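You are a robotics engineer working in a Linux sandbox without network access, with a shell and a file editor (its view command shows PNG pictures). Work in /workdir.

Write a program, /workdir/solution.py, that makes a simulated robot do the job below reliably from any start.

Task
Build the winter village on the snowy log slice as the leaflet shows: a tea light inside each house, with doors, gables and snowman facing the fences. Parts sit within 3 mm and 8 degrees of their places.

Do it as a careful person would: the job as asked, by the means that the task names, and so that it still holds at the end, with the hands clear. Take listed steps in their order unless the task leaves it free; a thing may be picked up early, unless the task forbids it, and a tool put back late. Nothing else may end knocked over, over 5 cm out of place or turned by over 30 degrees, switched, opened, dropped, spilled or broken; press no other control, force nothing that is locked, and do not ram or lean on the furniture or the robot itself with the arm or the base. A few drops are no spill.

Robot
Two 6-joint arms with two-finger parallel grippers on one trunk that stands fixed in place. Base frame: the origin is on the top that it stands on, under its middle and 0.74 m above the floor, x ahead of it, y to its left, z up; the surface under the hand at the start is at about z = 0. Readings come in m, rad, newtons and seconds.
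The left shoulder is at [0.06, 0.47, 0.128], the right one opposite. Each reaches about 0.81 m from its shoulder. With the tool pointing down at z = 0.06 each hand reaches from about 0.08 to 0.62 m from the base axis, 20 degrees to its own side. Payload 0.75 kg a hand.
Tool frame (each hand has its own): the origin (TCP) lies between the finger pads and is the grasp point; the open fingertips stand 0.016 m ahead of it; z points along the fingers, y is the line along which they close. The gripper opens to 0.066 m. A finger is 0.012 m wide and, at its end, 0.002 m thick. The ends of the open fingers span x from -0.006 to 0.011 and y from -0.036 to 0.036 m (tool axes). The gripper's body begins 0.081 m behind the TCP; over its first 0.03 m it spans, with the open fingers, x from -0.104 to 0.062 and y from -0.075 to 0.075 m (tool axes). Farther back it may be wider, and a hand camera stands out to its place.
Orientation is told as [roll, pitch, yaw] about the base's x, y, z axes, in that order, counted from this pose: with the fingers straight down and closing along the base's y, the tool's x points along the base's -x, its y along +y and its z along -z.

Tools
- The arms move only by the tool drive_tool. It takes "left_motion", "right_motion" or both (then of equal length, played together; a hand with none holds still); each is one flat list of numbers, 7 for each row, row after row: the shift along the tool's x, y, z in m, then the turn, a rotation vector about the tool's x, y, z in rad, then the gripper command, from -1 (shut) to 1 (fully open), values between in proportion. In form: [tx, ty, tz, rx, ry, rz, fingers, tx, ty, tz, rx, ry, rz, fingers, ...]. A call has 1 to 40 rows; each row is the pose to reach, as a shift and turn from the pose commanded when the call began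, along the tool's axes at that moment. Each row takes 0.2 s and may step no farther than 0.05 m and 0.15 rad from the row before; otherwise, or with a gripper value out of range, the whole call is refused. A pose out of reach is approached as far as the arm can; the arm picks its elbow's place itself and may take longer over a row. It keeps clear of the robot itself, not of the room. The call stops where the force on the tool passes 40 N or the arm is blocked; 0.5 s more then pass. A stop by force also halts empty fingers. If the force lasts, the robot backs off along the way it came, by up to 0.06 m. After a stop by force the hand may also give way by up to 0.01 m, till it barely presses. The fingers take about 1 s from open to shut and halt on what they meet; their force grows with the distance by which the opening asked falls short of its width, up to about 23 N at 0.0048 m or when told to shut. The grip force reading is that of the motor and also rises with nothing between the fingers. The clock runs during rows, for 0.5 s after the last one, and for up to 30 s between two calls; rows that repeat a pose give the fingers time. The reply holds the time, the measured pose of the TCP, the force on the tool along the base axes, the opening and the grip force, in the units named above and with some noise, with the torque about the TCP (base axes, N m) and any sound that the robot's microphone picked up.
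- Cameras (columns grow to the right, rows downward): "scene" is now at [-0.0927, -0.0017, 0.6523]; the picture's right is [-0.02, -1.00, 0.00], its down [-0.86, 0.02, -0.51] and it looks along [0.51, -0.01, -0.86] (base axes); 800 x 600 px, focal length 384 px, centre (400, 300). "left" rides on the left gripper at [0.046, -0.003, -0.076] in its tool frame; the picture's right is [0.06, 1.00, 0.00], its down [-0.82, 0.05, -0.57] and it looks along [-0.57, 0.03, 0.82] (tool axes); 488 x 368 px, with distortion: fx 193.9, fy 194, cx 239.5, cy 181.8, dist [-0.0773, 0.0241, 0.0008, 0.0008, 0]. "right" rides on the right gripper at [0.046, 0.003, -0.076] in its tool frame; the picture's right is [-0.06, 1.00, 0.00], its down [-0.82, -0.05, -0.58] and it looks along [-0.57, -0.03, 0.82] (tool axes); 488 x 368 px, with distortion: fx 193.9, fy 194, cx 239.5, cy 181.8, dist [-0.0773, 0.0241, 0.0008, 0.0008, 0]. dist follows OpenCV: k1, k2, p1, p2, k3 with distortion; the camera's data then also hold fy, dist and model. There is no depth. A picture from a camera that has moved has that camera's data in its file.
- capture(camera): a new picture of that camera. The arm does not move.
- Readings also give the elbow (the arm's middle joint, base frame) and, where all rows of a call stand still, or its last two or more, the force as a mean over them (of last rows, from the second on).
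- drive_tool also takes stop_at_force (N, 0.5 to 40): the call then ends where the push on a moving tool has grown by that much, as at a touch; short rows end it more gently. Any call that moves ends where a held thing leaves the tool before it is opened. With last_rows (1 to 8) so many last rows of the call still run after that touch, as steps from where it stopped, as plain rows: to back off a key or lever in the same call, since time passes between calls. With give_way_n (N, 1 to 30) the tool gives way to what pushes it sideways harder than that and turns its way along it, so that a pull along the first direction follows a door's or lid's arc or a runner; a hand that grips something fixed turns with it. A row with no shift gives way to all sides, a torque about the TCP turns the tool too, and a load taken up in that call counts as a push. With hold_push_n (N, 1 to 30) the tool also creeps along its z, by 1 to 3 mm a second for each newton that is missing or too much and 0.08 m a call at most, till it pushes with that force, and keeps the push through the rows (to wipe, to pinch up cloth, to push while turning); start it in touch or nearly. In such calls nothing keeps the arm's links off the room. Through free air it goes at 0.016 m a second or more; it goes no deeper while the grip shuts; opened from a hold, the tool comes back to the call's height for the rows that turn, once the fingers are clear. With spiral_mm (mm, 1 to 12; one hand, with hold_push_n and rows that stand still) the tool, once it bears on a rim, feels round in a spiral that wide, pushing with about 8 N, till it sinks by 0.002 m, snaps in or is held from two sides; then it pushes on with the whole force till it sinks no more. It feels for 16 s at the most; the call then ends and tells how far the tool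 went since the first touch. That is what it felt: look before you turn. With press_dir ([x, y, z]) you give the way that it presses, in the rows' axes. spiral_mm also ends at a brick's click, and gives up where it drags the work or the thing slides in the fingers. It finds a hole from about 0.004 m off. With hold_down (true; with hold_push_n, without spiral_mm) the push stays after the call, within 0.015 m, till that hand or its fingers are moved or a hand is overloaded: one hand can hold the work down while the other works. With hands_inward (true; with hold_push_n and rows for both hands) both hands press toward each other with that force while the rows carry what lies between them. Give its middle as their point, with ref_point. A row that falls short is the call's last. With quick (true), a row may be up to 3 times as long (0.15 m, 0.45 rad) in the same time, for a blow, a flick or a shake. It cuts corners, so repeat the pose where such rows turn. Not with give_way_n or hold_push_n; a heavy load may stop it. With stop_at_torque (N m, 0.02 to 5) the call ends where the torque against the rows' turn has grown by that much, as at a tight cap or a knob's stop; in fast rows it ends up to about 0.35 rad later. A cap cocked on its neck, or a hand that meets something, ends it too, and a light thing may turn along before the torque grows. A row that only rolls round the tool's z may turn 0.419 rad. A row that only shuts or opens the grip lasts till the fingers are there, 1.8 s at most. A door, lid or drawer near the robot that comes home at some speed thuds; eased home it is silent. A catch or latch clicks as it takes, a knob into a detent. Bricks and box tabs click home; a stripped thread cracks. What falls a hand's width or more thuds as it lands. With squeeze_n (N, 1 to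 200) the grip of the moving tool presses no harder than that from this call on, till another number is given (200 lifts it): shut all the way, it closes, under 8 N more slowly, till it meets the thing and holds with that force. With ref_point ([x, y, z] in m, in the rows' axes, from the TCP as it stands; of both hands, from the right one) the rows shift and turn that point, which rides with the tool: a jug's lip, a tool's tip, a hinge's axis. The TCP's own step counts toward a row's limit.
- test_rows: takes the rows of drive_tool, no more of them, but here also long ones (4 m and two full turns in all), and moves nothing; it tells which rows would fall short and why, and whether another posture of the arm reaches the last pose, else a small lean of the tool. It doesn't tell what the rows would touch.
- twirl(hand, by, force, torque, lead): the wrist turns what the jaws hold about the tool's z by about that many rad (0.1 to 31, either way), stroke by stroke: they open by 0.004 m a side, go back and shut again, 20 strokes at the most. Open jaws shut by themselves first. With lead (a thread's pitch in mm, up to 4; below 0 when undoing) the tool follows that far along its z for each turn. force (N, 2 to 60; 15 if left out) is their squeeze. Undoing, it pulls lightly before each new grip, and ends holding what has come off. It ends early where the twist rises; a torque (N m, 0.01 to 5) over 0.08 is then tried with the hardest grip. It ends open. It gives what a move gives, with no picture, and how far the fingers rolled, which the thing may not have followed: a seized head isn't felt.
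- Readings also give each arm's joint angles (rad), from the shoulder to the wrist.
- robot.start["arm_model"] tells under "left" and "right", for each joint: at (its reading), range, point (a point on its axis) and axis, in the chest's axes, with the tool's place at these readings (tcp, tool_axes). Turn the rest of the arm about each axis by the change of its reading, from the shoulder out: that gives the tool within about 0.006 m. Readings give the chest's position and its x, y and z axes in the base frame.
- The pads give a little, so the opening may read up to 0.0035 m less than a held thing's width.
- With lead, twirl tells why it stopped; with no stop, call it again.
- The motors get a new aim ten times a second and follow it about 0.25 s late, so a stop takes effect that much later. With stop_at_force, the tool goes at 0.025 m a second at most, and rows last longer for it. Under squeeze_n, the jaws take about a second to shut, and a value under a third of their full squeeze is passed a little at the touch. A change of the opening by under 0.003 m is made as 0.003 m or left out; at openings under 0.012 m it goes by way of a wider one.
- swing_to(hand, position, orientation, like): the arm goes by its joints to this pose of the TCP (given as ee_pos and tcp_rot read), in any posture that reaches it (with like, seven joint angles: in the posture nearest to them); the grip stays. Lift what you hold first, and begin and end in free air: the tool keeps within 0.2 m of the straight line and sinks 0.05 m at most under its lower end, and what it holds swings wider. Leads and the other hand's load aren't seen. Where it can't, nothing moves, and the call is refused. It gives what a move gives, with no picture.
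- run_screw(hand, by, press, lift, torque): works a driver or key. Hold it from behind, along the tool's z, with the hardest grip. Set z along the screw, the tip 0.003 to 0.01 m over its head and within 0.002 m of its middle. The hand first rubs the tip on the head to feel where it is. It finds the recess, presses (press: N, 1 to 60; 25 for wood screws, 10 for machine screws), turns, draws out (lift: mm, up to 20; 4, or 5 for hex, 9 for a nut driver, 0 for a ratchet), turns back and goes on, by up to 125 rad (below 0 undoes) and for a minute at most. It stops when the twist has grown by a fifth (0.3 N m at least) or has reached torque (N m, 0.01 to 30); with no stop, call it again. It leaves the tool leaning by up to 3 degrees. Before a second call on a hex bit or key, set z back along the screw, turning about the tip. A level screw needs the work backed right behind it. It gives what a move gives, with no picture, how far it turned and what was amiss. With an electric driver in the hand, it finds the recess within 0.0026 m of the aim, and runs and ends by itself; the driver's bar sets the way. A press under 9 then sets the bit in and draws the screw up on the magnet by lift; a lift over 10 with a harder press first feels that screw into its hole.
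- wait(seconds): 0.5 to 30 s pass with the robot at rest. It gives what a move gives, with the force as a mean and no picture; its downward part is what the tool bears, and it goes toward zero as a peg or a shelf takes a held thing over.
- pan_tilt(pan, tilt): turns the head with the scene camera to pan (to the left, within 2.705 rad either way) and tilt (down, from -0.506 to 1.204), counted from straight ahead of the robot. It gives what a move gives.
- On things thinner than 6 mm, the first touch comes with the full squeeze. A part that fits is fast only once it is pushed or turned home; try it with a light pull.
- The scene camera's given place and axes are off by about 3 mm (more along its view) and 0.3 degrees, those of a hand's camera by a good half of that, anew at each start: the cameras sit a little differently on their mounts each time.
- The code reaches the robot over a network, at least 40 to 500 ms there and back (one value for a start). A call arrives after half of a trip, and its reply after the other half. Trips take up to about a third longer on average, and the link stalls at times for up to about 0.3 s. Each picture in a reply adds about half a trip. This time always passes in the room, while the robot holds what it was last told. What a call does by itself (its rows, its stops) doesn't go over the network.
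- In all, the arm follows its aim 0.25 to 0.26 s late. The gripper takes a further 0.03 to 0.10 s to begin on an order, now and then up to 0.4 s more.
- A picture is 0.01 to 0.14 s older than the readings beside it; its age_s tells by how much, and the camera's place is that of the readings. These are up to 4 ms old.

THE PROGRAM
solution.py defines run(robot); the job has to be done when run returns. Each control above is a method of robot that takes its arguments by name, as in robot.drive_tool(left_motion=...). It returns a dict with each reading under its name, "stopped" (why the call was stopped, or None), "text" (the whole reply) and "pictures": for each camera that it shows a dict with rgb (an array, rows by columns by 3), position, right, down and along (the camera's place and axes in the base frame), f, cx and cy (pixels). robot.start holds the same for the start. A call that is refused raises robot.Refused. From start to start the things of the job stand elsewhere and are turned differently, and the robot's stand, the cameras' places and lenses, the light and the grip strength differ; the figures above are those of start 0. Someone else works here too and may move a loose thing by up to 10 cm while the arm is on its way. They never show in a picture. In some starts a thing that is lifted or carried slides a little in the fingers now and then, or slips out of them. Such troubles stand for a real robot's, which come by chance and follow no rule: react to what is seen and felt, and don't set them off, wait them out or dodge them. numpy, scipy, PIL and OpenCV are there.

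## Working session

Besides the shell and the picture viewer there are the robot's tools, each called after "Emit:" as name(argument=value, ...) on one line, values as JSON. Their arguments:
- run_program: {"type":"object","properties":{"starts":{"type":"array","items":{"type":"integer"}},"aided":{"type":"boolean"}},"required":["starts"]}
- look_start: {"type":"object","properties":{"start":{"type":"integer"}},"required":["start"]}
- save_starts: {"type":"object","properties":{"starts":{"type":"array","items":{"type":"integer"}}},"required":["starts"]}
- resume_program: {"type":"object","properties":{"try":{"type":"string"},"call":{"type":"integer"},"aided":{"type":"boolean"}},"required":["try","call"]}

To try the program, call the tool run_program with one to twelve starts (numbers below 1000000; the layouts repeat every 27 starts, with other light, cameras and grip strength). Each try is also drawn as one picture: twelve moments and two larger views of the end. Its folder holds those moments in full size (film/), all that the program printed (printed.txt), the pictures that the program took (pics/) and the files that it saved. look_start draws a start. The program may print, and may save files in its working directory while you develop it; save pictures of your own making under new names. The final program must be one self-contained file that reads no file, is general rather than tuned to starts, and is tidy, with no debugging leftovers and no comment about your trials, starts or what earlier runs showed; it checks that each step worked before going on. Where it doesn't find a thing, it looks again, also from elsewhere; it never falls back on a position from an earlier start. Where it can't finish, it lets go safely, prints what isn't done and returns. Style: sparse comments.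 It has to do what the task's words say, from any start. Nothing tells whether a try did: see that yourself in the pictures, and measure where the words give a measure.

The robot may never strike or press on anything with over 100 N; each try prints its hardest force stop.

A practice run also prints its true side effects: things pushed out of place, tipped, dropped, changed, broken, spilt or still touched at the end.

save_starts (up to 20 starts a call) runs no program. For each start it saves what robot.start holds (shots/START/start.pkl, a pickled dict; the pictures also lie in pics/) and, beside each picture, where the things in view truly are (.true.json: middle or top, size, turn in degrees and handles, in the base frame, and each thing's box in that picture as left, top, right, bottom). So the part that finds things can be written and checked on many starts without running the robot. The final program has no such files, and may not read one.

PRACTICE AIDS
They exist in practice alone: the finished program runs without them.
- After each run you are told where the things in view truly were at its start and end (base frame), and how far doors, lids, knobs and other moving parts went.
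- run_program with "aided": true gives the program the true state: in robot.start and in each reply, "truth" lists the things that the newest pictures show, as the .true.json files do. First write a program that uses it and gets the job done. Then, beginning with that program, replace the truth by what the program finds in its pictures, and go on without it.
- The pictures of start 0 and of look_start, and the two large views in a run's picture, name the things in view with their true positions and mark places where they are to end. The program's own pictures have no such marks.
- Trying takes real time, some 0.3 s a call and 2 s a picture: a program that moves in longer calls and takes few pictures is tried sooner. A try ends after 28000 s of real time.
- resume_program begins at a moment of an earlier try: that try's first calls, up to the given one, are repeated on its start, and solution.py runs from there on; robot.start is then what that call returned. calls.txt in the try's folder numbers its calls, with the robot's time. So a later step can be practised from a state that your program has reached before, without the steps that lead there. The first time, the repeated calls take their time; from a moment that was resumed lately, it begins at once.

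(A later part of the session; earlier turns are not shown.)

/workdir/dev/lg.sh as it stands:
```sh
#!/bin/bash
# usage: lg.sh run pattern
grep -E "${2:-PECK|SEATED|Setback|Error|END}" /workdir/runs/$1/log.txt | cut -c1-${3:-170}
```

View /workdir/pics/a.jpg

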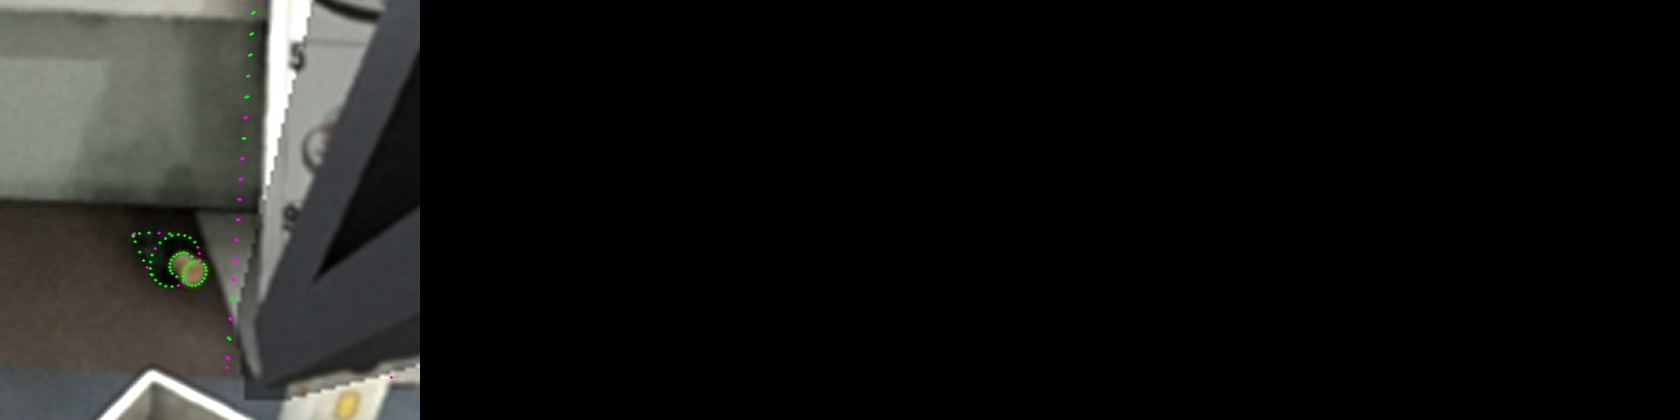

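Emit:
run_program(starts=[0,1,2,3,7])

```text
start 0: the program ran to its end; ended at 1027 s after 695 calls; force stops 1, the hardest at 62 N; side effects: none; picture: runs/017_start0/film.png
truly, at the start (base frame, m): snowy log slice middle [0.33, 0.0, 0.027], turned -90.0 degrees; battery tea light middle [0.114, 0.342, 0.018], turned 79.0 degrees; red cottage middle [0.498, 0.368, 0.032], turned -108.0 degrees; red gabled roof middle [0.469, -0.42, 0.026], turned 72.0 degrees; battery tea light middle [0.175, 0.07, 0.03], turned -87.0 degrees; white chapel middle [0.3, 0.389, 0.035], turned 158.0 degrees; white gabled roof middle [0.371, -0.247, 0.032], turned -90.0 degrees; battery tea light middle [0.126, 0.177, 0.018], turned -27.0 degrees; blue cottage middle [0.398, 0.387, 0.035], turned 152.0 degrees; blue gabled roof middle [0.307, -0.419, 0.026], turned 176.0 degrees; clock tower middle [0.375, 0.197, 0.058], turned 140.0 degrees; tower spire middle [0.282, -0.193, 0.041], turned -84.0 degrees; green village fir middle [0.32, 0.275, 0.055], turned -90.0 degrees; green village fir middle [0.31, 0.205, 0.055], turned -90.0 degrees; teal village fir middle [0.578, -0.294, 0.012], turned 84.0 degrees; picket fence middle [0.21, -0.255, 0.029], turned -90.0 degrees
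truly, at the end (base frame, m): snowy log slice middle [0.33, -0.001, 0.027], turned -90.0 degrees; red cottage middle [0.347, 0.088, 0.059], turned 90.0 degrees; red gabled roof middle [0.347, 0.088, 0.095], turned -90.0 degrees; white chapel middle [0.388, 0.012, 0.059], turned -90.0 degrees; white gabled roof middle [0.388, 0.012, 0.095], turned -89.0 degrees; blue cottage middle [0.345, -0.094, 0.059], turned -90.0 degrees; blue gabled roof middle [0.345, -0.094, 0.095], turned -90.0 degrees; clock tower middle [0.396, -0.042, 0.078], turned -90.0 degrees; tower spire middle [0.396, -0.042, 0.143], turned 1.0 degrees; green village fir middle [0.292, 0.112, 0.075], turned -134.0 degrees; green village fir middle [0.404, 0.068, 0.075], turned 101.0 degrees; teal village fir middle [0.401, -0.478, 0.012], turned 80.0 degrees; picket fence middle [0.21, -0.255, 0.029], turned -90.0 degrees; picket fence middle [0.21, -0.345, 0.029], turned -90.0 degrees; little snowman middle [0.134, -0.162, 0.028], turned -50.0 degrees; model street lantern middle [0.336, -0.229, 0.023], turned -147.0 degrees
Not done: the fence (right slot).
END calls 696 wall 1362 in calls 1312

start 1: the program ran to its end; ended at 1026 s after 712 calls; force stops 0; side effects: none; picture: runs/017_start1/film.png
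truly, at the start (base frame, m): snowy log slice middle [0.329, 0.002, 0.027], turned -90.0 degrees; battery tea light middle [0.132, 0.323, 0.018], turned -25.0 degrees; red cottage middle [0.396, 0.389, 0.035], turned 77.0 degrees; red gabled roof middle [0.39, -0.364, 0.032], turned 159.0 degrees; battery tea light middle [0.115, 0.244, 0.018], turned -9.0 degrees; white chapel middle [0.392, 0.299, 0.035], turned 14.0 degrees; white gabled roof middle [0.419, -0.263, 0.032], turned -100.0 degrees; battery tea light middle [0.237, 0.293, 0.03], turned 27.0 degrees; blue cottage middle [0.272, 0.362, 0.035], turned 131.0 degrees; blue gabled roof middle [0.304, -0.392, 0.032], turned 174.0 degrees; clock tower middle [0.423, 0.197, 0.058], turned -90.0 degrees; tower spire middle [0.362, -0.192, 0.041], turned -165.0 degrees; green village fir middle [0.475, 0.385, 0.055], turned -138.0 degrees; green village fir middle [0.308, 0.207, 0.055], turned -90.0 degrees; teal village fir middle [0.28, -0.285, 0.043], turned 17.0 degrees; picket fence middle [0.209, -0.253, 0.029], turned -90.0 degrees
truly, at the end (base frame, m): snowy log slice middle [0.329, 0.002, 0.027], turned -90.0 degrees; red cottage middle [0.347, 0.09, 0.059], turned -90.0 degrees; red gabled roof middle [0.346, 0.09, 0.095], turned 90.0 degrees; white chapel middle [0.387, 0.014, 0.059], turned -90.0 degrees; white gabled roof middle [0.388, 0.015, 0.095], turned 90.0 degrees; blue cottage middle [0.345, -0.092, 0.059], turned -90.0 degrees; blue gabled roof middle [0.345, -0.091, 0.095], turned -90.0 degrees; clock tower middle [0.395, -0.04, 0.078], turned 90.0 degrees; tower spire middle [0.395, -0.04, 0.143], turned 90.0 degrees; green village fir middle [0.403, 0.07, 0.075], turned -175.0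 degrees; green village fir middle [0.291, 0.114, 0.075], turned 81.0 degrees; teal village fir middle [0.285, -0.106, 0.063], turned -103.0 degrees; picket fence middle [0.255, -0.047, 0.049], turned -90.0 degrees; picket fence middle [0.255, 0.05, 0.049], turned -90.0 degrees; little snowman middle [0.306, 0.024, 0.06], turned -90.0 degrees; model street lantern middle [0.311, -0.028, 0.069], turned -100.0 degrees
[713] clutter 383
END calls 713 wall 1504 in calls 1453

start 2: the program ran to its end; ended at 891 s after 609 calls; force stops 0; side effects: none; picture: runs/017_start2/film.png
truly, at the start (base frame, m): snowy log slice middle [0.33, 0.0, 0.027], turned -90.0 degrees; battery tea light middle [0.169, 0.302, 0.03], turned -168.0 degrees; red cottage middle [0.449, 0.378, 0.035], turned 17.0 degrees; red gabled roof middle [0.467, -0.381, 0.032], turned -104.0 degrees; battery tea light middle [0.184, 0.049, 0.03], turned -108.0 degrees; white chapel middle [0.475, 0.261, 0.035], turned 127.0 degrees; white gabled roof middle [0.42, -0.265, 0.032], turned -100.0 degrees; battery tea light middle [0.188, -0.045, 0.03], turned 10.0 degrees; blue cottage middle [0.351, 0.347, 0.035], turned -30.0 degrees; blue gabled roof middle [0.307, -0.415, 0.028], turned 131.0 degrees; clock tower middle [0.425, 0.195, 0.058], turned -90.0 degrees; tower spire middle [0.43, -0.185, 0.041], turned -70.0 degrees; green village fir middle [0.291, 0.268, 0.055], turned -165.0 degrees; green village fir middle [0.269, 0.189, 0.055], turned 85.0 degrees; teal village fir middle [0.383, -0.336, 0.043], turned 5.0 degrees; picket fence middle [0.21, -0.255, 0.029], turned -90.0 degrees
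truly, at the end (base frame, m): snowy log slice middle [0.33, 0.0, 0.027], turned -90.0 degrees; red cottage middle [0.348, 0.088, 0.059], turned -90.0 degrees; red gabled roof middle [0.348, 0.088, 0.095], turned -90.0 degrees; white chapel middle [0.389, 0.012, 0.059], turned -90.0 degrees; white gabled roof middle [0.389, 0.012, 0.095], turned 90.0 degrees; blue cottage middle [0.347, -0.094, 0.059], turned -90.0 degrees; blue gabled roof middle [0.347, -0.094, 0.095], turned -90.0 degrees; clock tower middle [0.396, -0.042, 0.078], turned 90.0 degrees; tower spire middle [0.397, -0.042, 0.143], turned 0.0 degrees; green village fir middle [0.292, 0.112, 0.075], turned 152.0 degrees; green village fir middle [0.404, 0.068, 0.075], turned -85.0 degrees; teal village fir middle [0.286, -0.108, 0.063], turned -101.0 degrees; picket fence middle [0.256, -0.048, 0.049], turned -90.0 degrees; picket fence middle [0.256, 0.048, 0.049], turned -89.0 degrees; little snowman middle [0.308, 0.022, 0.06], turned -90.0 degrees; model street lantern middle [0.312, -0.03, 0.069], turned -69.0 degrees
[610] clutter 295
END calls 610 wall 1223 in calls 1178

start 3: the program ran to its end; ended at 1056 s after 653 calls; force stops 0; side effects: none; picture: runs/017_start3/film.png
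truly, at the start (base frame, m): snowy log slice middle [0.33, 0.0, 0.027], turned -90.0 degrees; battery tea light middle [0.199, 0.419, 0.018], turned 119.0 degrees; red cottage middle [0.458, 0.354, 0.035], turned -24.0 degrees; red gabled roof middle [0.451, -0.353, 0.032], turned -91.0 degrees; battery tea light middle [0.14, 0.275, 0.018], turned 149.0 degrees; white chapel middle [0.42, 0.272, 0.035], turned -170.0 degrees; white gabled roof middle [0.42, -0.265, 0.032], turned -100.0 degrees; battery tea light middle [0.127, 0.173, 0.018], turned -149.0 degrees; blue cottage middle [0.286, 0.344, 0.035], turned 105.0 degrees; blue gabled roof middle [0.348, -0.331, 0.032], turned 88.0 degrees; clock tower middle [0.446, 0.182, 0.058], turned 168.0 degrees; tower spire middle [0.449, -0.192, 0.041], turned -86.0 degrees; green village fir middle [0.278, 0.27, 0.055], turned -67.0 degrees; green village fir middle [0.348, 0.2, 0.055], turned -105.0 degrees; teal village fir middle [0.32, -0.27, 0.043], turned -90.0 degrees; picket fence middle [0.21, -0.255, 0.029], turned -90.0 degrees
truly, at the end (base frame, m): snowy log slice middle [0.331, 0.0, 0.027], turned -90.0 degrees; red cottage middle [0.349, 0.088, 0.059], turned -89.0 degrees; red gabled roof middle [0.349, 0.087, 0.095], turned -89.0 degrees; white chapel middle [0.389, 0.012, 0.059], turned -90.0 degrees; white gabled roof middle [0.389, 0.013, 0.095], turned 90.0 degrees; blue cottage middle [0.347, -0.094, 0.059], turned -90.0 degrees; blue gabled roof middle [0.347, -0.095, 0.095], turned 90.0 degrees; clock tower middle [0.397, -0.042, 0.078], turned 180.0 degrees; tower spire middle [0.397, -0.042, 0.143], turned -90.0 degrees; green village fir middle [0.293, 0.112, 0.075], turned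 -107.0 degrees; green village fir middle [0.404, 0.068, 0.075], turned -102.0 degrees; teal village fir middle [0.286, -0.108, 0.063], turned 149.0 degrees; picket fence middle [0.21, -0.255, 0.029], turned -90.0 degrees; picket fence middle [0.21, -0.345, 0.029], turned -90.0 degrees; little snowman middle [0.142, -0.241, 0.028], turned -137.0 degrees; model street lantern middle [0.306, -0.041, 0.05], turned 97.0 degrees
Not done: the fence (right slot).
END calls 654 wall 1417 in calls 1368

start 7: the program ran to its end; ended at 897 s after 634 calls; force stops 0; side effects: wv snowman is still touched; picture: runs/017_start7/film.png
truly, at the start (base frame, m): snowy log slice middle [0.33, 0.0, 0.027], turned -90.0 degrees; battery tea light middle [0.146, 0.312, 0.024], turned 150.0 degrees; red cottage middle [0.473, 0.375, 0.035], turned -35.0 degrees; red gabled roof middle [0.463, -0.371, 0.032], turned -18.0 degrees; battery tea light middle [0.242, 0.381, 0.03], turned 160.0 degrees; white chapel middle [0.45, 0.253, 0.035], turned 111.0 degrees; white gabled roof middle [0.383, -0.42, 0.027], turned -155.0 degrees; battery tea light middle [0.18, 0.002, 0.03], turned -119.0 degrees; blue cottage middle [0.32, 0.355, 0.035], turned -82.0 degrees; blue gabled roof middle [0.288, -0.415, 0.027], turned -68.0 degrees; clock tower middle [0.425, 0.195, 0.058], turned -90.0 degrees; tower spire middle [0.365, -0.189, 0.041], turned -156.0 degrees; green village fir middle [0.271, 0.282, 0.055], turned -22.0 degrees; green village fir middle [0.36, 0.208, 0.055], turned -29.0 degrees; teal village fir middle [0.326, -0.304, 0.043], turned 71.0 degrees; picket fence middle [0.21, -0.255, 0.029], turned -90.0 degrees
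truly, at the end (base frame, m): snowy log slice middle [0.33, 0.0, 0.027], turned -90.0 degrees; red cottage middle [0.349, 0.088, 0.059], turned -90.0 degrees; red gabled roof middle [0.349, 0.089, 0.095], turned -90.0 degrees; white chapel middle [0.388, 0.012, 0.059], turned -90.0 degrees; white gabled roof middle [0.389, 0.011, 0.095], turned 90.0 degrees; blue cottage middle [0.346, -0.094, 0.059], turned -89.0 degrees; blue gabled roof middle [0.347, -0.094, 0.095], turned 91.0 degrees; clock tower middle [0.396, -0.042, 0.078], turned -90.0 degrees; tower spire middle [0.396, -0.042, 0.143], turned -89.0 degrees; green village fir middle [0.292, 0.111, 0.075], turned -111.0 degrees; green village fir middle [0.405, 0.068, 0.075], turned -38.0 degrees; teal village fir middle [0.286, -0.108, 0.063], turned -32.0 degrees; picket fence middle [0.21, -0.255, 0.029], turned -90.0 degrees; picket fence middle [0.21, -0.345, 0.029], turned -90.0 degrees; little snowman middle [0.105, -0.133, 0.234], turned 92.0 degrees; model street lantern middle [0.312, -0.031, 0.069], turned -75.0 degrees
Not done: the fence (right slot).
END calls 635 wall 1190 in calls 1137
```

```bash
cd /workdir; dev/lg.sh 017_start0 'orient|Setback|Error|PLAN 3|PLAN 13|found' 190; echo; dev/lg.sh 017_start3 'Setback|Error|lamp' 200 | cut -c1-200; echo;  dev/lg.sh 017_start7 'Setback|Error|snowman' 200
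```

```text
[38] found white roof <371.8 -247.7 12.1 yaw 179.7 tilt 0.0>
[38] found blue house <398.5 387.7 12.0 yaw 62.0 tilt 0.0>
[38] found white house <299.7 389.6 12.0 yaw -22.2 tilt 0.0>
[38] found tower <375.3 197.0 9.3 yaw -130.4 tilt 0.2>
[38] found blue roof <307.1 -413.5 9.1 yaw -93.9 tilt 22.2>
[38] found red roof <472.4 -412.4 11.4 yaw 161.9 tilt 28.5>
[38] found green fir <310.4 204.8 12.0 yaw 120.4 tilt 0.0>
[38] found red house <485.2 368.1 13.3 yaw -179.6 tilt 33.6>
[38] found green fir <319.7 275.1 12.0 yaw -117.6 tilt 0.0>
[38] found spire <282.4 -193.0 12.0 yaw -83.6 tilt 0.0>
[38] found teal fir <549.1 -289.7 20.3 yaw 177.3 tilt 107.4>
[38] found fence <210.1 -345.8 12.0 yaw 0.0 tilt 0.0>
[38] found fence <212.5 -255.6 12.0 yaw 1.2 tilt 0.0>
[38] found lamp <319.7 -205.9 12.0 yaw 40.5 tilt 0.0>
[38] found tea light <125.3 177.1 0.0 yaw -134.0 tilt 0.0>
[38] found tea light <112.8 342.0 0.0 yaw 178.0 tilt 0.0>
[38] found tea light <174.5 70.0 12.0 yaw -113.3 tilt 0.0>
[38] found snowman <134.7 -162.1 -0.0 yaw -120.9 tilt 0.0>
[130] orient red house -269.51 <485.2 368.1 13.3 yaw -179.6 tilt 33.6>
[130] PLAN 3 red house 4.02 True left 66.00 62.00 <508.9 360.0 50.6 yaw -1.0 tilt 20.0> <348.5 88.1 81.0 yaw -179.9 tilt 15.0>
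Setback: stopped in row 2 (left hand): the force on the tool passed its limit at 62 N (the readings are from after the stop); the commanded pose is now the measured one
[171] PLAN 3 red house 4.32 True left 66.00 62.00 <508.5 364.2 51.4 yaw -16.5 tilt 10.5> <349.7 87.8 81.0 yaw -180.0 tilt 22.5>
[182] PLAN 3 red house 1.97 True left 48.30 62.30 <507.3 364.6 74.2 yaw -17.6 tilt 10.3> <349.3 87.8 80.9 yaw -179.8 tilt 22.6>
[202] orient white house -578.29 <299.4 389.3 12.2 yaw -112.3 tilt 0.2>
[233] orient blue house -849.91 <397.7 387.6 12.4 yaw -117.9 tilt 0.2>
[485] PLAN 13 teal fir 32.94 False right 50.00 42.00 <572.3 -294.8 22.8 yaw 168.0 tilt 12.2> <402.8 -484.9 24.6 yaw -60.0 tilt 6.5>
[496] PLAN 13 teal fir 21.62 False right 28.70 42.70 <570.6 -293.3 42.0 yaw 167.9 tilt 10.4> <403.2 -485.1 24.9 yaw -58.1 tilt 6.7>
[508] PLAN 13 teal fir 12.94 True right 50.00 42.00 <387.8 -480.6 24.6 yaw -63.5 tilt 55.1> <276.7 -108.3 62.2 yaw -179.7 tilt 60.1>
[518] PLAN 13 teal fir 2.87 True right 28.70 42.70 <389.2 -482.2 42.8 yaw -65.9 tilt 52.6> <277.6 -105.6 62.4 yaw 165.3 tilt 59.0>
Setback: stopped in row 8 (right hand): the held thing left the tool; the commanded pose is now the measured one
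[583] PLAN 13 teal fir 1.68 True right 16.00 30.00 <297.1 -429.8 218.0 yaw 0.1 tilt 1.1> <277.5 -88.9 103.5 yaw 118.3 tilt 24.2>
Setback: the teal fir does not sit in its place
[637] found teal fir <276.1 -299.5 33.8 yaw 75.2 tilt 109.7>
[637] found lamp <316.0 -196.3 17.7 yaw -60.3 tilt 87.6>
[637] PLAN 13 teal fir 32.90 False right 40.00 42.00 <282.2 -269.5 34.1 yaw 77.0 tilt 17.9> <401.1 -477.4 23.6 yaw -17.2 tilt 16.1>
[646] PLAN 13 teal fir 26.66 False right 28.20 42.20 <281.1 -270.0 56.4 yaw 77.2 tilt 17.0> <401.1 -477.5 23.6 yaw -18.1 tilt 16.7>
[656] PLAN 13 teal fir 13.13 True right 50.00 42.00 <403.0 -478.8 21.0 yaw 159.2 tilt 45.2> <274.8 -108.2 61.8 yaw 179.8 tilt 60.0>
Setback: no free way for the hand
[692] PLAN 13 teal fir 12.86 True right 50.00 42.00 <401.9 -479.5 21.3 yaw 158.0 tilt 45.3> <274.8 -108.3 61.8 yaw 179.8 tilt 60.0>
Setback: no free way for the hand

[38] found lamp <319.8 -206.1 12.0 yaw -21.5 tilt 0.0>
Setback: the green fir does not sit in its place
[461] keep lamp 0.39 181.01
[489] PLAN 14 lamp 2.50 True right 37.00 29.00 <322.3 -203.8 84.8 yaw 53.6 tilt 0.2> <314.3 -27.3 107.0 yaw 60.0 tilt 0.2>
[491] look lamp [0.1 0.9 0.3 0.0 -0.0 0.1] 0.45 45.49
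[494] look lamp [-0.4 -0.0 0.3 0.0 -0.0 0.0] 0.41 59.00
[499] grip lamp [0.4 0.7 0.3 -0.1 0.5 -0.0] 15.90 15
[501] hold lamp [-0.1 0.1 -0.3 -0.2 -0.4 0.0] 0.26 [1.5 0.2 -3.1 -1.1 -3.9 0.3] 0.46 15.90
[501] PLAN 14 lamp 1.44 True right 16.90 30.90 <321.8 -204.3 108.1 yaw 53.8 tilt 0.2> <312.8 -24.6 103.9 yaw 90.3 tilt 3.5>
[503] hold lamp [-0.4 0.0 0.2 0.0 -0.2 0.1] 0.47 [-1.1 -0.0 1.6 -0.1 -0.2 0.2] 0.46 15.90
[505] hold lamp [-0.4 0.1 0.2 0.3 -0.5 0.1] 0.44 [-0.8 0.1 1.1 0.3 -0.6 0.3] 0.45 15.90
[518] hold lamp [-0.7 0.6 -0.3 -0.5 0.1 0.0] 0.44 [-0.6 0.6 -0.5 -1.5 0.5 0.1] 0.44 15.70
[518] PECK lamp 0 [-0.5 -0.3 0.1 0.2 0.3 0.1] [314.0 -28.7] 10 [2.2 2.9 0.9 -0.7 0.3 -0.0]
[522] SEATED lamp [1.2 2.0 -0.7 4.7 -1.4 0.0] 0.68 [0.2 -0.4 -0.0 0.2 0.1 -0.0] 0.54
Setback: the lamp does not sit in its place
[560] keep lamp 0.44 302.58
[560] PLAN 14 lamp 2.53 True right 37.00 29.00 <314.5 -28.8 105.1 yaw 44.0 tilt 4.9> <315.6 -29.0 105.8 yaw 30.0 tilt 0.0>
[562] look lamp [0.3 -0.0 0.7 -0.2 -0.6 -0.1] 0.58 38.67
[564] look lamp [-0.6 -0.9 1.0 -1.1 -0.1 -0.1] 0.60 61.67
[567] grip lamp [-1.5 0.4 -1.1 0.3 -0.4 -0.2] 15.90 15
[569] hold lamp [0.1 0.0 0.0 -0.0 -0.9 -0.1] 0.50 [0.2 0.0 -0.3 -0.1 -1.2 -0.3] 0.51 15.90
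[569] PLAN 14 lamp 1.42 True right 16.90 30.90 <311.3 -31.8 126.9 yaw 43.7 tilt 3.2> <314.6 -29.6 104.7 yaw 29.9 tilt 1.2>
[571] hold lamp [0.0 -0.0 0.0 -0.1 -0.7 -0.1] 0.49 [0.1 -0.0 -0.1 -0.0 -1.1 -0.4] 0.49 15.90
[574] hold lamp [0.2 0.1 -0.2 -0.1 0.5 -0.0] 0.50 [0.7 0.1 -1.3 -0.3 0.4 -0.2] 0.52 15.90
[583] hold lamp [0.3 -0.5 -0.0 0.9 0.1 0.1] 0.44 [0.4 -0.4 -0.1 1.3 1.4 -0.1] 0.43 15.90
[583] PECK lamp 0 [0.4 -0.0 -0.1 0.6 -1.4 0.3] [311.8 -28.3] 10 [3.3 2.4 1.1 -1.3 0.7 -0.5]
[587] SEATED lamp [1.9 2.0 -0.1 4.3 -3.8 -0.4] 0.76 [-0.1 -0.2 0.0 0.1 -0.1 0.0] 0.57
Setback: the lamp does not sit in its place
[621] keep lamp 0.34 232.59
[621] PLAN 14 lamp 2.69 True right 37.00 29.00 <310.1 -28.4 105.3 yaw 134.9 tilt 5.7> <310.7 -27.9 105.8 yaw 135.0 tilt 0.0>
[623] look lamp [-1.4 -1.4 0.7 -2.5 2.6 0.0] 0.50 46.74
[626] look lamp [-0.5 0.2 0.6 0.1 1.1 0.1] 0.52 59.78
[629] grip lamp [-0.7 -2.3 -1.8 1.0 0.1 -0.1] 15.70 15
[631] hold lamp [0.6 -0.7 0.1 1.9 -0.4 -0.1] 0.42 [1.0 -0.2 -0.2 4.0 0.5 -0.2] 0.44 15.70
[631] PLAN 14 lamp 1.51 True right 16.70 30.70 <309.2 -32.3 126.4 yaw 134.8 tilt 1.0> <315.8 -30.5 104.2 yaw -15.1 tilt 1.9>
[633] hold lamp [0.6 -0.7 0.1 2.1 -0.8 0.0] 0.42 [1.6 -0.3 -2.3 3.1 -2.8 -0.1] 0.45 15.70
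[636] hold lamp [0.7 -0.4 0.1 0.7 0.3 -0.1] 0.34 [-6.2 -0.3 6.3 -2.4 -32.5 4.8] 0.65 15.70
[648] hold lamp [-0.1 0.1 0.1 -0.0 -0.0 -0.0] 0.68 [-0.4 0.1 0.8 -0.1 -2.2 0.0] 0.68 15.70
[648] PECK lamp 0 [0.1 0.7 0.0 0.9 0.1 -4.1] [312.8 -30.6] 10 [-12.8 -13.8 -3.3 -1.7 1.3 4.4]
[652] SEATED lamp [-12.4 -13.9 -3.5 2.3 0.9 4.4] 0.04 [0.0 -0.1 0.0 0.1 0.0 -0.0] 0.02
Setback: the lamp does not sit in its place
Setback: no free way for the hand
Not done: the lamp (lamp).

[38] found snowman <133.9 -129.0 18.6 yaw 178.4 tilt 100.5>
Setback: the white house is no longer where it was
[185] keep snowman 0.44 339.20
Setback: the green fir does not sit in its place
[475] keep snowman 0.46 296.52
Setback: the green fir does not sit in its place
[535] keep snowman 0.42 389.62
[622] PLAN 15 snowman 13.26 False right 47.40 39.40 <103.8 -131.9 22.4 yaw 2.1 tilt 55.8> <406.4 -474.7 28.8 yaw 40.0 tilt 45.0>
[624] look snowman [-1.9 0.8 1.3 -4.2 2.8 -0.5] 0.46 193.33
[626] look snowman [1.4 0.3 -1.1 -0.8 -0.8 -0.1] 0.50 238.39
[629] grip snowman [0.4 -0.8 0.1 0.2 -0.3 0.1] 24.80 25.40
[631] hold snowman [0.3 0.4 -0.2 0.2 -0.7 0.1] 0.46 [0.2 0.6 0.0 5.5 -0.9 -5.3] 0.49 24.80
[631] PLAN 15 snowman 8.30 False right 25.80 39.80 <104.5 -131.9 45.9 yaw 4.3 tilt 53.1> <404.0 -487.9 28.2 yaw -60.0 tilt 46.0>
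Setback: no free way for the hand
Setback: no free way for the hand
Setback: no free way for the hand
Setback: no free way for the hand
Not done: the snowman (snowman).
```

View /workdir/runs/017_start2/film.png

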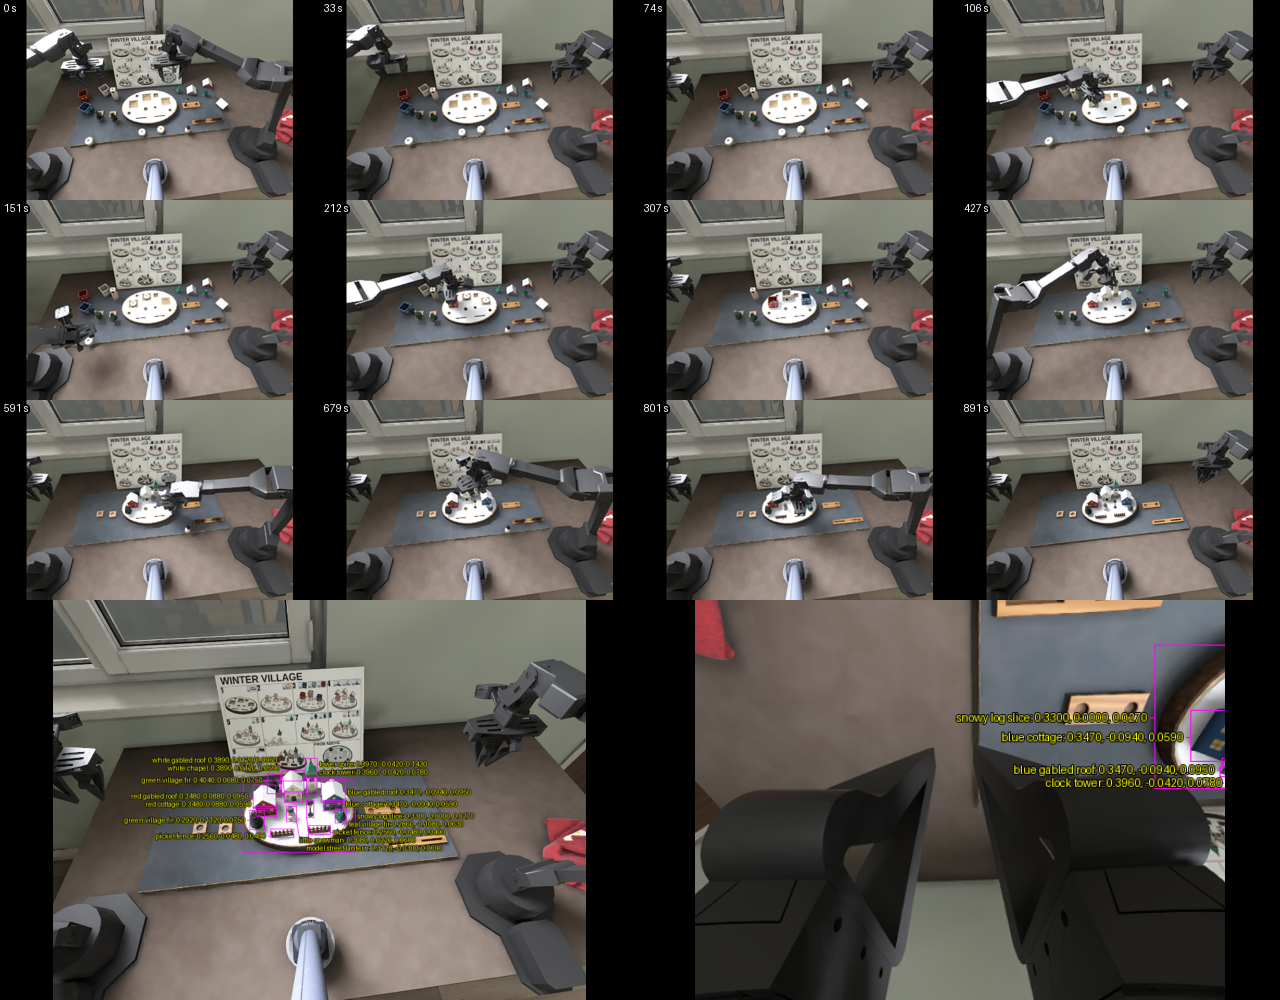

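```bash
cd /workdir; for s in 0 1 2 3 7; do echo == $s; dev/lg.sh 017_start$s 'PECK|SEATED|Setback' 130 | awk '/SEATED/{if(prev!~/PECK/){next}} {print; prev=$0}' | sed -E 's/\[[-0-9. ]+\] \[[-0-9. ]+\] ([0-9.]+) \[/ d\1 [/' | paste -sd' ' | sed -E 's/ (\[[0-9]+\] PECK)/\n\1/g; s/\[[0-9]+\] SEATED [a-z ]+/ S/g; s/PECK //g; s/Setback: the [a-z ]+ does not sit in its place/NOSIT/g' | cut -c1-200; done
```

```text
== 0
[59] tea light 0  d4 [0.8 -0.2 -1.1 0.3 -0.1 -0.1]  S[0.5 0.0 -0.9 -0.9 -1.6 -0.1] 0.84 [0.3 0.2 -0.0 -0.0 -0.1 -0.0] 0.83
[84] tea light 0  d4 [-0.4 0.3 -0.6 1.0 0.6 0.4]  S[-0.1 0.2 -0.7 -0.4 -0.3 0.5] 0.81 [-0.2 0.3 -0.1 -0.0 -0.0 0.0] 0.79
[114] tea light 0  d4 [0.9 -2.1 4.5 0.6 0.5 -0.6]
[126] tea light 1  d4 [-0.5 -0.7 -1.5 -0.4 -0.2 0.5]  S[-0.5 -0.2 -1.3 0.9 0.6 0.5] 0.87 [-0.4 -0.2 -0.1 0.0 0.0 -0.0] 0.87 Setback: stopped in row 2 (left hand): the force on the tool passed its limi
[198] red house 0  d6 [0.1 0.1 0.7 0.4 -0.4 0.3]  S[-0.5 -0.3 0.6 0.5 -0.1 0.3] 0.73 [-0.6 -0.4 0.3 0.3 -0.1 0.3] 0.72
[229] white house 0  d6 [-1.0 -1.4 -0.9 -1.2 1.2 0.3]  S[-1.3 -0.1 -6.7 -0.5 -2.5 0.0] 0.69 [-0.5 -0.5 -0.0 0.1 -0.1 0.3] 0.61
[259] blue house 0  d6 [0.5 0.1 2.2 2.3 0.4 0.2]
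[269] blue house 1  d6 [0.7 -0.8 5.1 2.0 0.3 0.0]
[279] blue house 2  d6 [0.1 -0.5 1.0 -0.4 0.2 0.2]  S[0.0 -0.0 1.5 -0.3 -0.3 0.1] 0.85 [-0.1 -0.0 0.4 -0.1 -0.0 0.1] 0.85
[307] red roof 0  d6.20 [0.9 -0.1 -0.4 -2.0 -0.1 -0.2]  S[1.0 0.1 1.1 1.1 -0.7 -0.5] 0.83 [0.8 0.3 0.4 -0.1 -0.0 0.0] 0.82
[332] white roof 0  d6.20 [0.6 1.2 3.9 1.4 -0.1 -0.4]
[341] white roof 1  d6.20 [0.1 -0.3 0.8 -1.1 1.0 1.2]  S[0.2 -0.6 0.5 2.6 0.1 0.5] 0.75 [0.3 -0.4 0.0 1.4 0.0 0.3] 0.71
[365] blue roof 0  d6.20 [0.0 1.7 1.0 1.0 0.8 -0.0]  S[0.0 0.3 0.8 2.1 -0.8 -0.1] 0.65 [0.1 0.4 0.1 1.0 -0.2 0.1] 0.62
[389] tower 0  d10 [0.2 0.5 1.7 1.1 0.7 0.3]  S[0.2 0.7 -2.5 0.3 -0.4 0.3] 0.68 [0.1 0.2 -0.1 -0.1 -0.0 0.1] 0.63
[418] spire 0  d7.50 [0.5 1.3 1.4 -0.6 0.2 -0.2]  S[0.0 1.4 1.6 -1.4 0.3 0.4] 0.60 [0.2 1.2 0.3 0.2 0.4 0.3] 0.54
[451] green fir 0  d10 [-1.2 -0.4 0.5 -1.0 -0.5 -2.6]  S[-0.2 0.8 1.6 0.1 -1.2 -1.4] 0.49 [-0.2 0.0 -0.0 -0.1 -0.0 -0.0] 0.43
[481] green fir 0  d10 [-0.1 0.3 -0.5 1.8 0.4 -0.5]  S[-1.0 -0.1 3.3 0.3 -1.7 1.1] 0.66 [0.2 0.1 0.1 0.1 -0.0 0.4] 0.58
[532] teal fir 0  d10 [2.2 0.1 2.6 0.1 -8.7 2.4]
[540] teal fir 1  d10 [-2.3 -7.2 -26.0 -5.8 18.0 -7.0] Setback: stopped in row 8 (right hand): the held thing left the tool; the commanded pose is now the measured one
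[597] teal fir 0  d10 [1.8 0.2 -2.9 -1.1 0.9 0.6]  S[2.2 0.9 -3.0 -1.5 1.4 0.7] 0.02 [0.0 0.0 -0.0 -0.0 0.0 -0.0] 0.02 NOSIT Setback: no free way for the hand Setback: no free way for the hand
== 1
[61] tea light 0  d4 [0.2 -0.4 -0.3 -0.7 0.1 0.3]  S[-0.1 0.7 -0.2 -2.3 -1.3 0.4] 0.85 [-0.0 0.5 -0.1 -0.0 -0.0 -0.0] 0.80
[87] tea light 0  d4 [-0.0 -0.9 -0.9 -0.3 0.1 -0.5]  S[-0.1 -0.6 -0.4 -1.0 -0.1 -1.0] 0.80 [-0.2 -0.3 0.0 -0.1 -0.0 -0.1] 0.79
[113] tea light 0  d4 [0.2 -0.7 -0.7 0.4 -0.1 -0.0]  S[0.1 -0.5 -0.9 0.8 -0.2 0.2] 0.86 [0.1 -0.4 -0.1 0.0 -0.0 0.0] 0.86
[146] red house 0  d6 [-0.3 -0.4 -0.4 0.1 -0.1 -0.0]  S[-0.4 -0.1 0.1 0.0 0.0 -0.0] 0.80 [-0.4 -0.1 0.0 0.0 -0.1 -0.0] 0.80
[173] white house 0  d6 [0.3 -0.9 -0.4 0.3 -0.2 -0.2]  S[0.2 -0.9 0.1 -0.0 0.1 -0.0] 0.74 [0.2 -0.8 0.1 0.1 0.1 -0.1] 0.74
[198] blue house 0  d6 [-0.6 -0.7 0.8 0.7 0.5 -0.1]  S[-0.5 -0.6 0.8 -0.4 -0.6 -0.2] 0.86 [-0.6 -0.5 0.3 0.1 -0.2 -0.2] 0.86
[231] red roof 0  d6.20 [0.8 1.6 2.0 -0.6 -0.1 0.2]  S[0.5 0.3 1.8 -0.9 -0.0 0.2] 0.65 [0.5 0.0 0.3 0.0 -0.0 0.2] 0.61
[259] white roof 0  d6.20 [0.8 1.3 1.6 -0.4 0.6 -0.2]  S[0.4 1.2 1.7 -0.0 -0.1 0.1] 0.70 [0.4 0.9 0.2 0.0 -0.0 0.1] 0.67
[286] blue roof 0  d6.20 [0.4 2.1 0.4 2.1 1.1 -0.0]  S[0.8 1.1 0.9 2.2 -0.5 0.1] 0.68 [0.7 1.2 0.2 0.8 -0.1 0.4] 0.65
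[315] tower 0  d10 [-0.2 -1.1 -0.9 0.5 0.8 0.0]  S[0.1 -0.7 -2.8 -0.1 -0.3 0.2] 0.74 [-0.0 -0.5 -0.1 0.3 -0.0 -0.1] 0.70
[340] spire 0  d7.50 [0.0 -0.4 0.1 0.6 1.4 0.2]  S[0.4 -0.2 -0.4 0.3 0.2 0.1] 0.64 [0.4 -0.1 -0.0 0.1 0.1 0.0] 0.65
[369] green fir 0  d10 [-0.7 -1.6 -1.1 1.1 0.4 0.4]  S[-0.3 -1.7 0.0 -0.3 -0.4 -0.5] 0.46 [-0.0 -0.3 0.2 -0.0 0.0 0.1] 0.39
[399] green fir 0  d10 [2.0 0.1 7.7 0.1 -0.4 0.6]
[413] green fir 1  d10 [3.0 -4.7 -9.4 7.0 56.4 21.3] Setback: a pose is out of reach Setback: the green fir is no longer where it was
[522] green fir 0  d10 [2.0 -0.7 10.1 -0.4 -0.3 0.6]
[538] green fir 1  d10 [0.1 -0.6 0.4 1.6 1.2 -0.7]  S[0.5 -0.4 0.2 -0.9 -0.1 -2.8] 0.45 [0.2 -0.4 0.2 -0.3 -0.1 0.1] 0.46
[567] teal fir 0  d10 [-0.2 -0.5 -0.3 -0.6 0.7 -1.3]  S[-0.5 -0.1 0.2 -0.4 0.5 -0.8] 0.72 [-0.1 -0.1 -0.0 -0.0 0.0 0.0] 0.68
[592] lamp 0  d10 [-0.7 0.3 -1.1 0.1 1.2 0.1]  S[-0.9 -0.3 2.3 1.5 -0.7 -0.3] 0.66 [-0.3 -0.3 -0.0 0.2 -0.1 -0.0] 0.62
[621] snowman 0  d10 [-1.3 -0.3 1.2 -0.5 2.1 -0.2]  S[-0.6 -0.7 0.1 0.0 0.9 0.0] 0.57 [-0.3 -0.6 -0.0 0.1 0.1 0.3] 0.57
[645] fence 0  d10 [0.5 -0.7 1.0 -1.0 0.8 0.5]  S[0.5 -0.8 2.1 -1.2 0.6 -0.0] 0.59 [0.5 0.2 0.1 -0.0 0.1 -0.0] 0.57
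[672] fence 0  d10 [0.7 -1.3 2.2 -0.9 0.5 0.3]  S[0.2 -1.3 2.2 -0.3 1.5 -0.2] 0.56 [0.3 -0.4 -0.0 0.2 0.1 -0.1] 0.55
== 2
[58] tea light 0  d4 [0.4 -0.2 -0.1 0.6 -0.1 0.4]  S[0.2 -0.0 -0.0 -0.6 -1.1 0.6] 0.83 [0.1 -0.0 0.0 -0.0 -0.1 0.0] 0.82
[88] tea light 0  d4 [1.0 -1.2 -0.5 -0.0 0.8 -0.3]  S[0.4 -0.2 -0.5 -0.6 -0.1 -0.2] 0.81 [0.2 0.0 0.0 -0.0 -0.0 0.0] 0.81
[113] tea light 0  d4 [0.6 -2.1 -1.7 0.4 -0.0 -0.3]  S[-0.1 -0.8 -1.0 -1.4 -0.7 -0.8] 0.72 [-0.4 -0.2 -0.0 -0.1 -0.0 -0.0] 0.70
[145] red house 0  d6 [-0.4 -1.2 -0.7 0.1 0.3 0.0]  S[-0.2 -0.8 -0.1 -0.4 -0.2 -0.0] 0.81 [-0.2 -0.6 0.1 0.1 -0.1 -0.0] 0.81
[176] white house 0  d6 [0.4 -0.5 0.1 0.7 -0.2 0.0]  S[0.2 -1.4 -7.5 1.8 -1.2 -0.4] 0.59 [0.1 -0.4 0.0 0.2 0.0 -0.1] 0.63
[203] blue house 0  d6 [0.1 0.0 0.1 0.1 0.3 0.2]  S[0.2 -0.1 0.6 -0.6 -0.1 0.2] 0.85 [0.1 0.0 0.3 -0.2 0.0 0.2] 0.84
[229] red roof 0  d6.20 [0.0 -0.1 -0.0 -1.7 -0.0 -0.1]  S[0.1 -0.1 1.2 2.2 -0.4 -0.6] 0.84 [0.1 0.3 0.3 0.0 -0.0 -0.3] 0.83
[258] white roof 0  d6.20 [0.8 -0.3 2.2 -0.9 0.9 0.3]  S[0.6 -0.0 2.0 0.1 -0.2 0.3] 0.70 [0.4 -0.2 0.3 0.1 0.0 0.2] 0.67
[283] blue roof 0  d6.20 [0.8 1.6 1.6 -0.5 0.3 0.1]  S[0.2 -0.8 1.0 1.8 -0.7 -0.3] 0.67 [0.3 -0.5 0.1 0.7 -0.1 0.0] 0.65
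[309] tower 0  d10 [0.5 -0.9 -0.5 1.3 0.8 0.1]  S[0.4 -1.1 -2.6 -1.6 -1.9 0.6] 0.64 [-0.3 -0.0 -0.1 0.0 -0.3 0.1] 0.57
[336] spire 0  d7.50 [0.8 0.4 0.5 -1.3 0.4 -0.8]  S[0.9 1.4 -1.0 -1.3 0.9 -0.4] 0.65 [0.8 0.7 0.2 -0.2 0.4 -0.1] 0.64
[367] green fir 0  d10 [-0.0 0.6 1.2 -0.1 0.7 0.3]  S[0.0 0.5 1.7 -0.5 0.8 -1.8] 0.41 [-0.2 -0.2 0.2 -0.0 0.0 0.0] 0.41
[396] green fir 0  d10 [0.2 -0.5 -0.7 1.5 -0.1 1.1]  S[-1.0 -0.2 3.0 -0.1 -2.5 2.2] 0.61 [0.3 0.1 0.2 -0.0 0.0 0.4] 0.54
[424] teal fir 0  d10 [-1.3 -0.1 -1.0 -0.9 0.7 1.1]  S[-1.0 -0.0 0.7 0.0 0.5 0.2] 0.70 [-0.1 -0.0 -0.0 0.0 -0.0 -0.1] 0.70
[453] lamp 0  d10 [-0.1 0.4 1.6 1.2 -0.1 0.3]  S[-0.7 -0.1 2.8 2.5 -0.1 0.1] 0.60 [-0.1 -0.3 -0.0 0.2 -0.1 0.0] 0.52 NOSIT
[517] snowman 0  d10 [-2.0 -0.2 2.5 -0.9 2.4 -0.2]  S[-1.0 -0.1 0.6 0.2 0.7 0.0] 0.56 [-0.5 -0.1 -0.0 0.1 0.0 -0.1] 0.57
[541] fence 0  d10 [0.8 1.5 1.1 0.4 0.3 0.4]  S[0.8 0.7 0.2 0.0 0.3 0.4] 0.61 [0.7 0.6 0.1 -0.1 0.1 0.5] 0.60
[569] fence 0  d10 [0.8 -1.1 -1.4 -0.9 0.3 0.5]  S[0.5 -0.7 2.3 -1.0 0.2 -0.2] 0.55 [0.5 0.2 0.1 -0.0 0.1 -0.1] 0.56
== 3
[63] tea light 0  d4 [-0.3 0.1 -1.0 0.4 0.6 -0.6]  S[-0.4 0.3 -0.3 -0.7 -1.1 -0.4] 0.82 [-0.3 0.2 -0.1 -0.0 -0.0 0.0] 0.80
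[88] tea light 0  d4 [0.6 -0.2 -0.5 1.1 0.7 -0.0]  S[0.0 0.3 -1.0 -0.3 -0.2 0.1] 0.83 [-0.1 0.5 -0.1 -0.0 -0.0 0.0] 0.80
[114] tea light 0  d4 [0.5 -0.9 -0.5 0.8 0.2 -0.5]  S[-0.1 -0.1 -1.3 -0.9 -1.4 -0.9] 0.74 [-0.4 0.2 -0.2 0.0 -0.0 -0.0] 0.69
[146] red house 0  d6 [0.3 -1.3 -0.3 -0.1 0.2 0.1]  S[0.3 -0.8 0.1 -0.1 0.4 -0.0] 0.80 [0.4 -0.7 0.1 0.2 0.1 -0.0] 0.80
[170] white house 0  d6 [0.1 -0.1 0.7 0.2 0.5 -0.1]  S[-0.8 -2.9 -1.4 -6.6 2.1 0.4] 0.62 [0.0 0.1 0.0 0.0 0.0 -0.0] 0.65
[200] blue house 0  d6 [0.6 -0.7 -0.3 -0.0 -0.6 0.3]  S[0.4 -0.8 -0.6 -0.4 0.1 -0.1] 0.72 [0.3 -0.5 -0.2 -0.2 0.2 -0.2] 0.73
[233] red roof 0  d6.20 [0.8 0.2 2.2 -0.8 0.3 0.7]  S[0.7 -0.7 1.6 1.3 -0.6 -0.6] 0.78 [0.6 -0.2 0.4 -0.3 0.0 -0.2] 0.76
[266] white roof 0  d6.20 [1.9 2.1 3.1 -1.7 0.3 0.2]
[277] white roof 1  d6.20 [1.2 1.4 2.0 -0.5 0.6 0.1]  S[0.8 1.0 1.6 -0.1 0.2 0.3] 0.68 [0.7 0.7 0.3 -0.0 0.0 0.2] 0.65
[298] blue roof 0  d6.20 [1.1 0.1 2.0 1.9 -0.9 -0.0]  S[0.8 -0.8 1.8 1.9 -0.7 -0.2] 0.61 [0.8 -0.4 0.3 0.8 -0.2 0.1] 0.55
[324] tower 0  d10 [-0.5 0.4 -1.9 3.5 0.3 0.0]  S[-0.0 1.6 -1.4 -0.3 -0.0 -0.0] 0.70 [-0.1 1.6 -0.6 -0.9 -0.0 -0.1] 0.70
[355] spire 0  d7.50 [1.2 -1.5 2.0 1.4 -0.2 -0.6]  S[-0.0 1.6 -0.4 -1.6 0.3 -1.0] 0.58 [-0.0 1.0 0.2 -0.2 0.2 -0.7] 0.58
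[388] green fir 0  d10 [-0.4 -1.3 -0.0 1.0 2.3 1.7]  S[-0.2 -0.7 0.2 -1.2 0.4 1.2] 0.48 [-0.1 -0.1 0.1 -0.0 -0.1 -0.0] 0.47
[419] green fir 0  d10 [1.4 0.1 -0.7 1.1 0.2 -1.1]  S[-0.0 0.0 2.9 -0.2 -0.4 -3.1] 0.60 [0.4 0.4 0.1 -0.1 -0.1 -0.4] 0.51 NOSIT
[485] teal fir 0  d10 [-0.5 0.6 -0.2 -0.5 1.4 0.4]  S[-0.5 0.2 0.8 -0.9 0.5 -0.7] 0.67 [0.0 0.1 0.0 -0.1 0.0 -0.1] 0.67
[518] lamp 0  d10 [2.2 2.9 0.9 -0.7 0.3 -0.0]  S[1.2 2.0 -0.7 4.7 -1.4 0.0] 0.68 [0.2 -0.4 -0.0 0.2 0.1 -0.0] 0.54 NOSIT
[583] lamp 0  d10 [3.3 2.4 1.1 -1.3 0.7 -0.5]  S[1.9 2.0 -0.1 4.3 -3.8 -0.4] 0.76 [-0.1 -0.2 0.0 0.1 -0.1 0.0] 0.57 NOSIT
[648] lamp 0  d10 [-12.8 -13.8 -3.3 -1.7 1.3 4.4]  S[-12.4 -13.9 -3.5 2.3 0.9 4.4] 0.04 [0.0 -0.1 0.0 0.1 0.0 -0.0] 0.02 NOSIT Setback: no free way for the hand
== 7
[61] tea light 0  d4 [1.8 -2.6 -2.4 0.3 -0.3 0.7]  S[0.7 -0.9 -1.2 -0.4 -0.4 0.5] 0.77 [0.2 -0.3 0.1 -0.0 -0.0 0.0] 0.79
[86] tea light 0  d4 [0.6 -0.8 -0.6 0.1 -0.4 0.5]  S[0.4 -0.8 -0.0 -0.6 -0.7 0.2] 0.76 [0.3 -0.5 0.1 -0.1 -0.1 0.0] 0.75
[116] tea light 0  d4 [1.3 -2.2 -1.7 -0.0 -0.8 0.0]  S[0.5 -1.1 -0.6 -1.8 -1.1 -0.2] 0.65 [0.0 -0.4 0.1 -0.1 -0.1 0.0] 0.65
[141] red house 0  d6 [0.3 -1.2 -0.5 -0.0 0.2 -0.1]  S[0.3 -1.0 -0.6 -0.2 0.3 -0.1] 0.78 [0.4 -0.7 -0.1 0.2 0.1 -0.1] 0.77 Setback: the white house is no longer where it was
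[209] white house 0  d6 [-0.5 0.8 0.0 1.0 0.9 0.0]  S[-0.1 0.1 -0.0 -0.3 0.1 0.2] 0.63 [-0.1 0.2 -0.0 -0.1 -0.0 0.2] 0.63
[239] blue house 0  d6 [0.2 -0.5 -0.7 0.6 -0.3 0.4]  S[-0.0 -0.7 -0.7 0.0 -0.0 0.0] 0.67 [-0.1 -0.4 -0.3 0.0 -0.0 -0.0] 0.67
[269] red roof 0  d6.20 [0.4 0.6 0.6 -0.2 0.3 -0.1]  S[1.1 1.0 2.3 0.6 -0.2 -0.3] 0.54 [1.0 0.8 0.2 0.0 -0.0 -0.2] 0.50
[292] white roof 0  d6.20 [1.2 1.7 2.1 -2.1 0.1 0.0]  S[0.6 -1.3 1.8 0.2 0.1 0.3] 0.71 [0.5 -1.4 0.4 0.2 0.0 0.2] 0.69
[317] blue roof 0  d6.20 [0.5 1.4 1.5 1.3 -0.2 0.5]  S[0.9 0.8 1.0 1.9 -0.5 0.6] 0.67 [0.8 0.9 0.2 0.8 -0.1 0.8] 0.65
[345] tower 0  d10 [0.3 -2.9 -0.0 3.3 2.2 0.5]  S[-0.4 -2.6 4.9 2.5 -0.4 0.5] 0.25 [-0.1 0.9 -0.5 -0.5 0.0 0.1] 0.63
[375] spire 0  d7.50 [0.4 -0.9 1.5 -0.2 0.5 -0.2]  S[-0.0 1.2 1.0 -1.5 0.3 0.8] 0.63 [0.1 1.0 0.3 -0.3 0.3 0.6] 0.61
[403] green fir 0  d10 [0.7 -0.1 0.5 0.6 0.4 -0.0]  S[0.1 -0.4 0.8 -0.5 1.1 -0.2] 0.42 [0.2 -0.3 0.1 0.1 0.1 -0.1] 0.45
[433] green fir 0  d10 [0.1 -0.5 -0.8 0.7 -0.3 -0.5]  S[-1.8 -1.5 2.2 -0.5 -4.2 1.0] 0.61 [-0.0 -0.9 -0.0 0.2 -0.1 -0.0] 0.50 NOSIT
[501] green fir 0  d10 [0.1 0.3 2.8 0.1 -0.4 -0.6]  S[-1.3 -0.3 2.9 -2.1 -1.7 0.1] 0.57 [-0.2 -0.6 0.1 -0.1 -0.0 -0.0] 0.44 NOSIT
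[560] green fir 0  d10 [0.8 -0.7 2.1 0.0 0.8 -0.2]  S[1.3 -1.1 4.5 0.9 2.2 0.1] 0.62 [-0.2 -0.3 0.1 0.0 -0.1 0.1] 0.55
[588] teal fir 0  d10 [-0.6 -0.5 -1.0 -1.6 0.9 1.1]  S[-1.0 -0.0 0.8 -0.6 0.3 0.8] 0.71 [-0.2 -0.0 -0.0 -0.0 0.0 -0.1] 0.63
[618] lamp 0  d10 [-0.2 -1.7 0.4 -0.5 0.5 -0.0]  S[-0.3 -1.2 1.9 1.0 -0.7 -0.1] 0.46 [-0.2 -0.6 -0.1 0.3 -0.1 0.0] 0.47 Setback: no free way for the hand Setback: no free way for the hand Setback: no 
```

```bash
cd /workdir; cat > dev/ovs.py <<'E'
import sys,glob,cv2,numpy as np
# usage: ovs.py RUN start:n,n,n start:n ...
I=[]
for a in sys.argv[2:]:
    s,ns=a.split(':')
    for n in ns.split(','):
        for f in sorted(glob.glob(f'/workdir/runs/{sys.argv[1]}_start{s}/ov/{int(n):04d}_*.jpg')): I.append(cv2.resize(cv2.imread(f),None,fx=1.25,fy=1.25,interpolation=cv2.INTER_CUBIC))
n=min(5,len(I));I+=[I[0]*0]*(-len(I)%n)
cv2.imwrite('/workdir/pics/ov.jpg',np.vstack([np.hstack(I[i:i+n]) for i in range(0,len(I),n)]))
E
python dev/ovs.py 017 3:494,501,518,522,564,583,587,636,419,233 1:592,621,645,315,259
```

```text
(no output)
```

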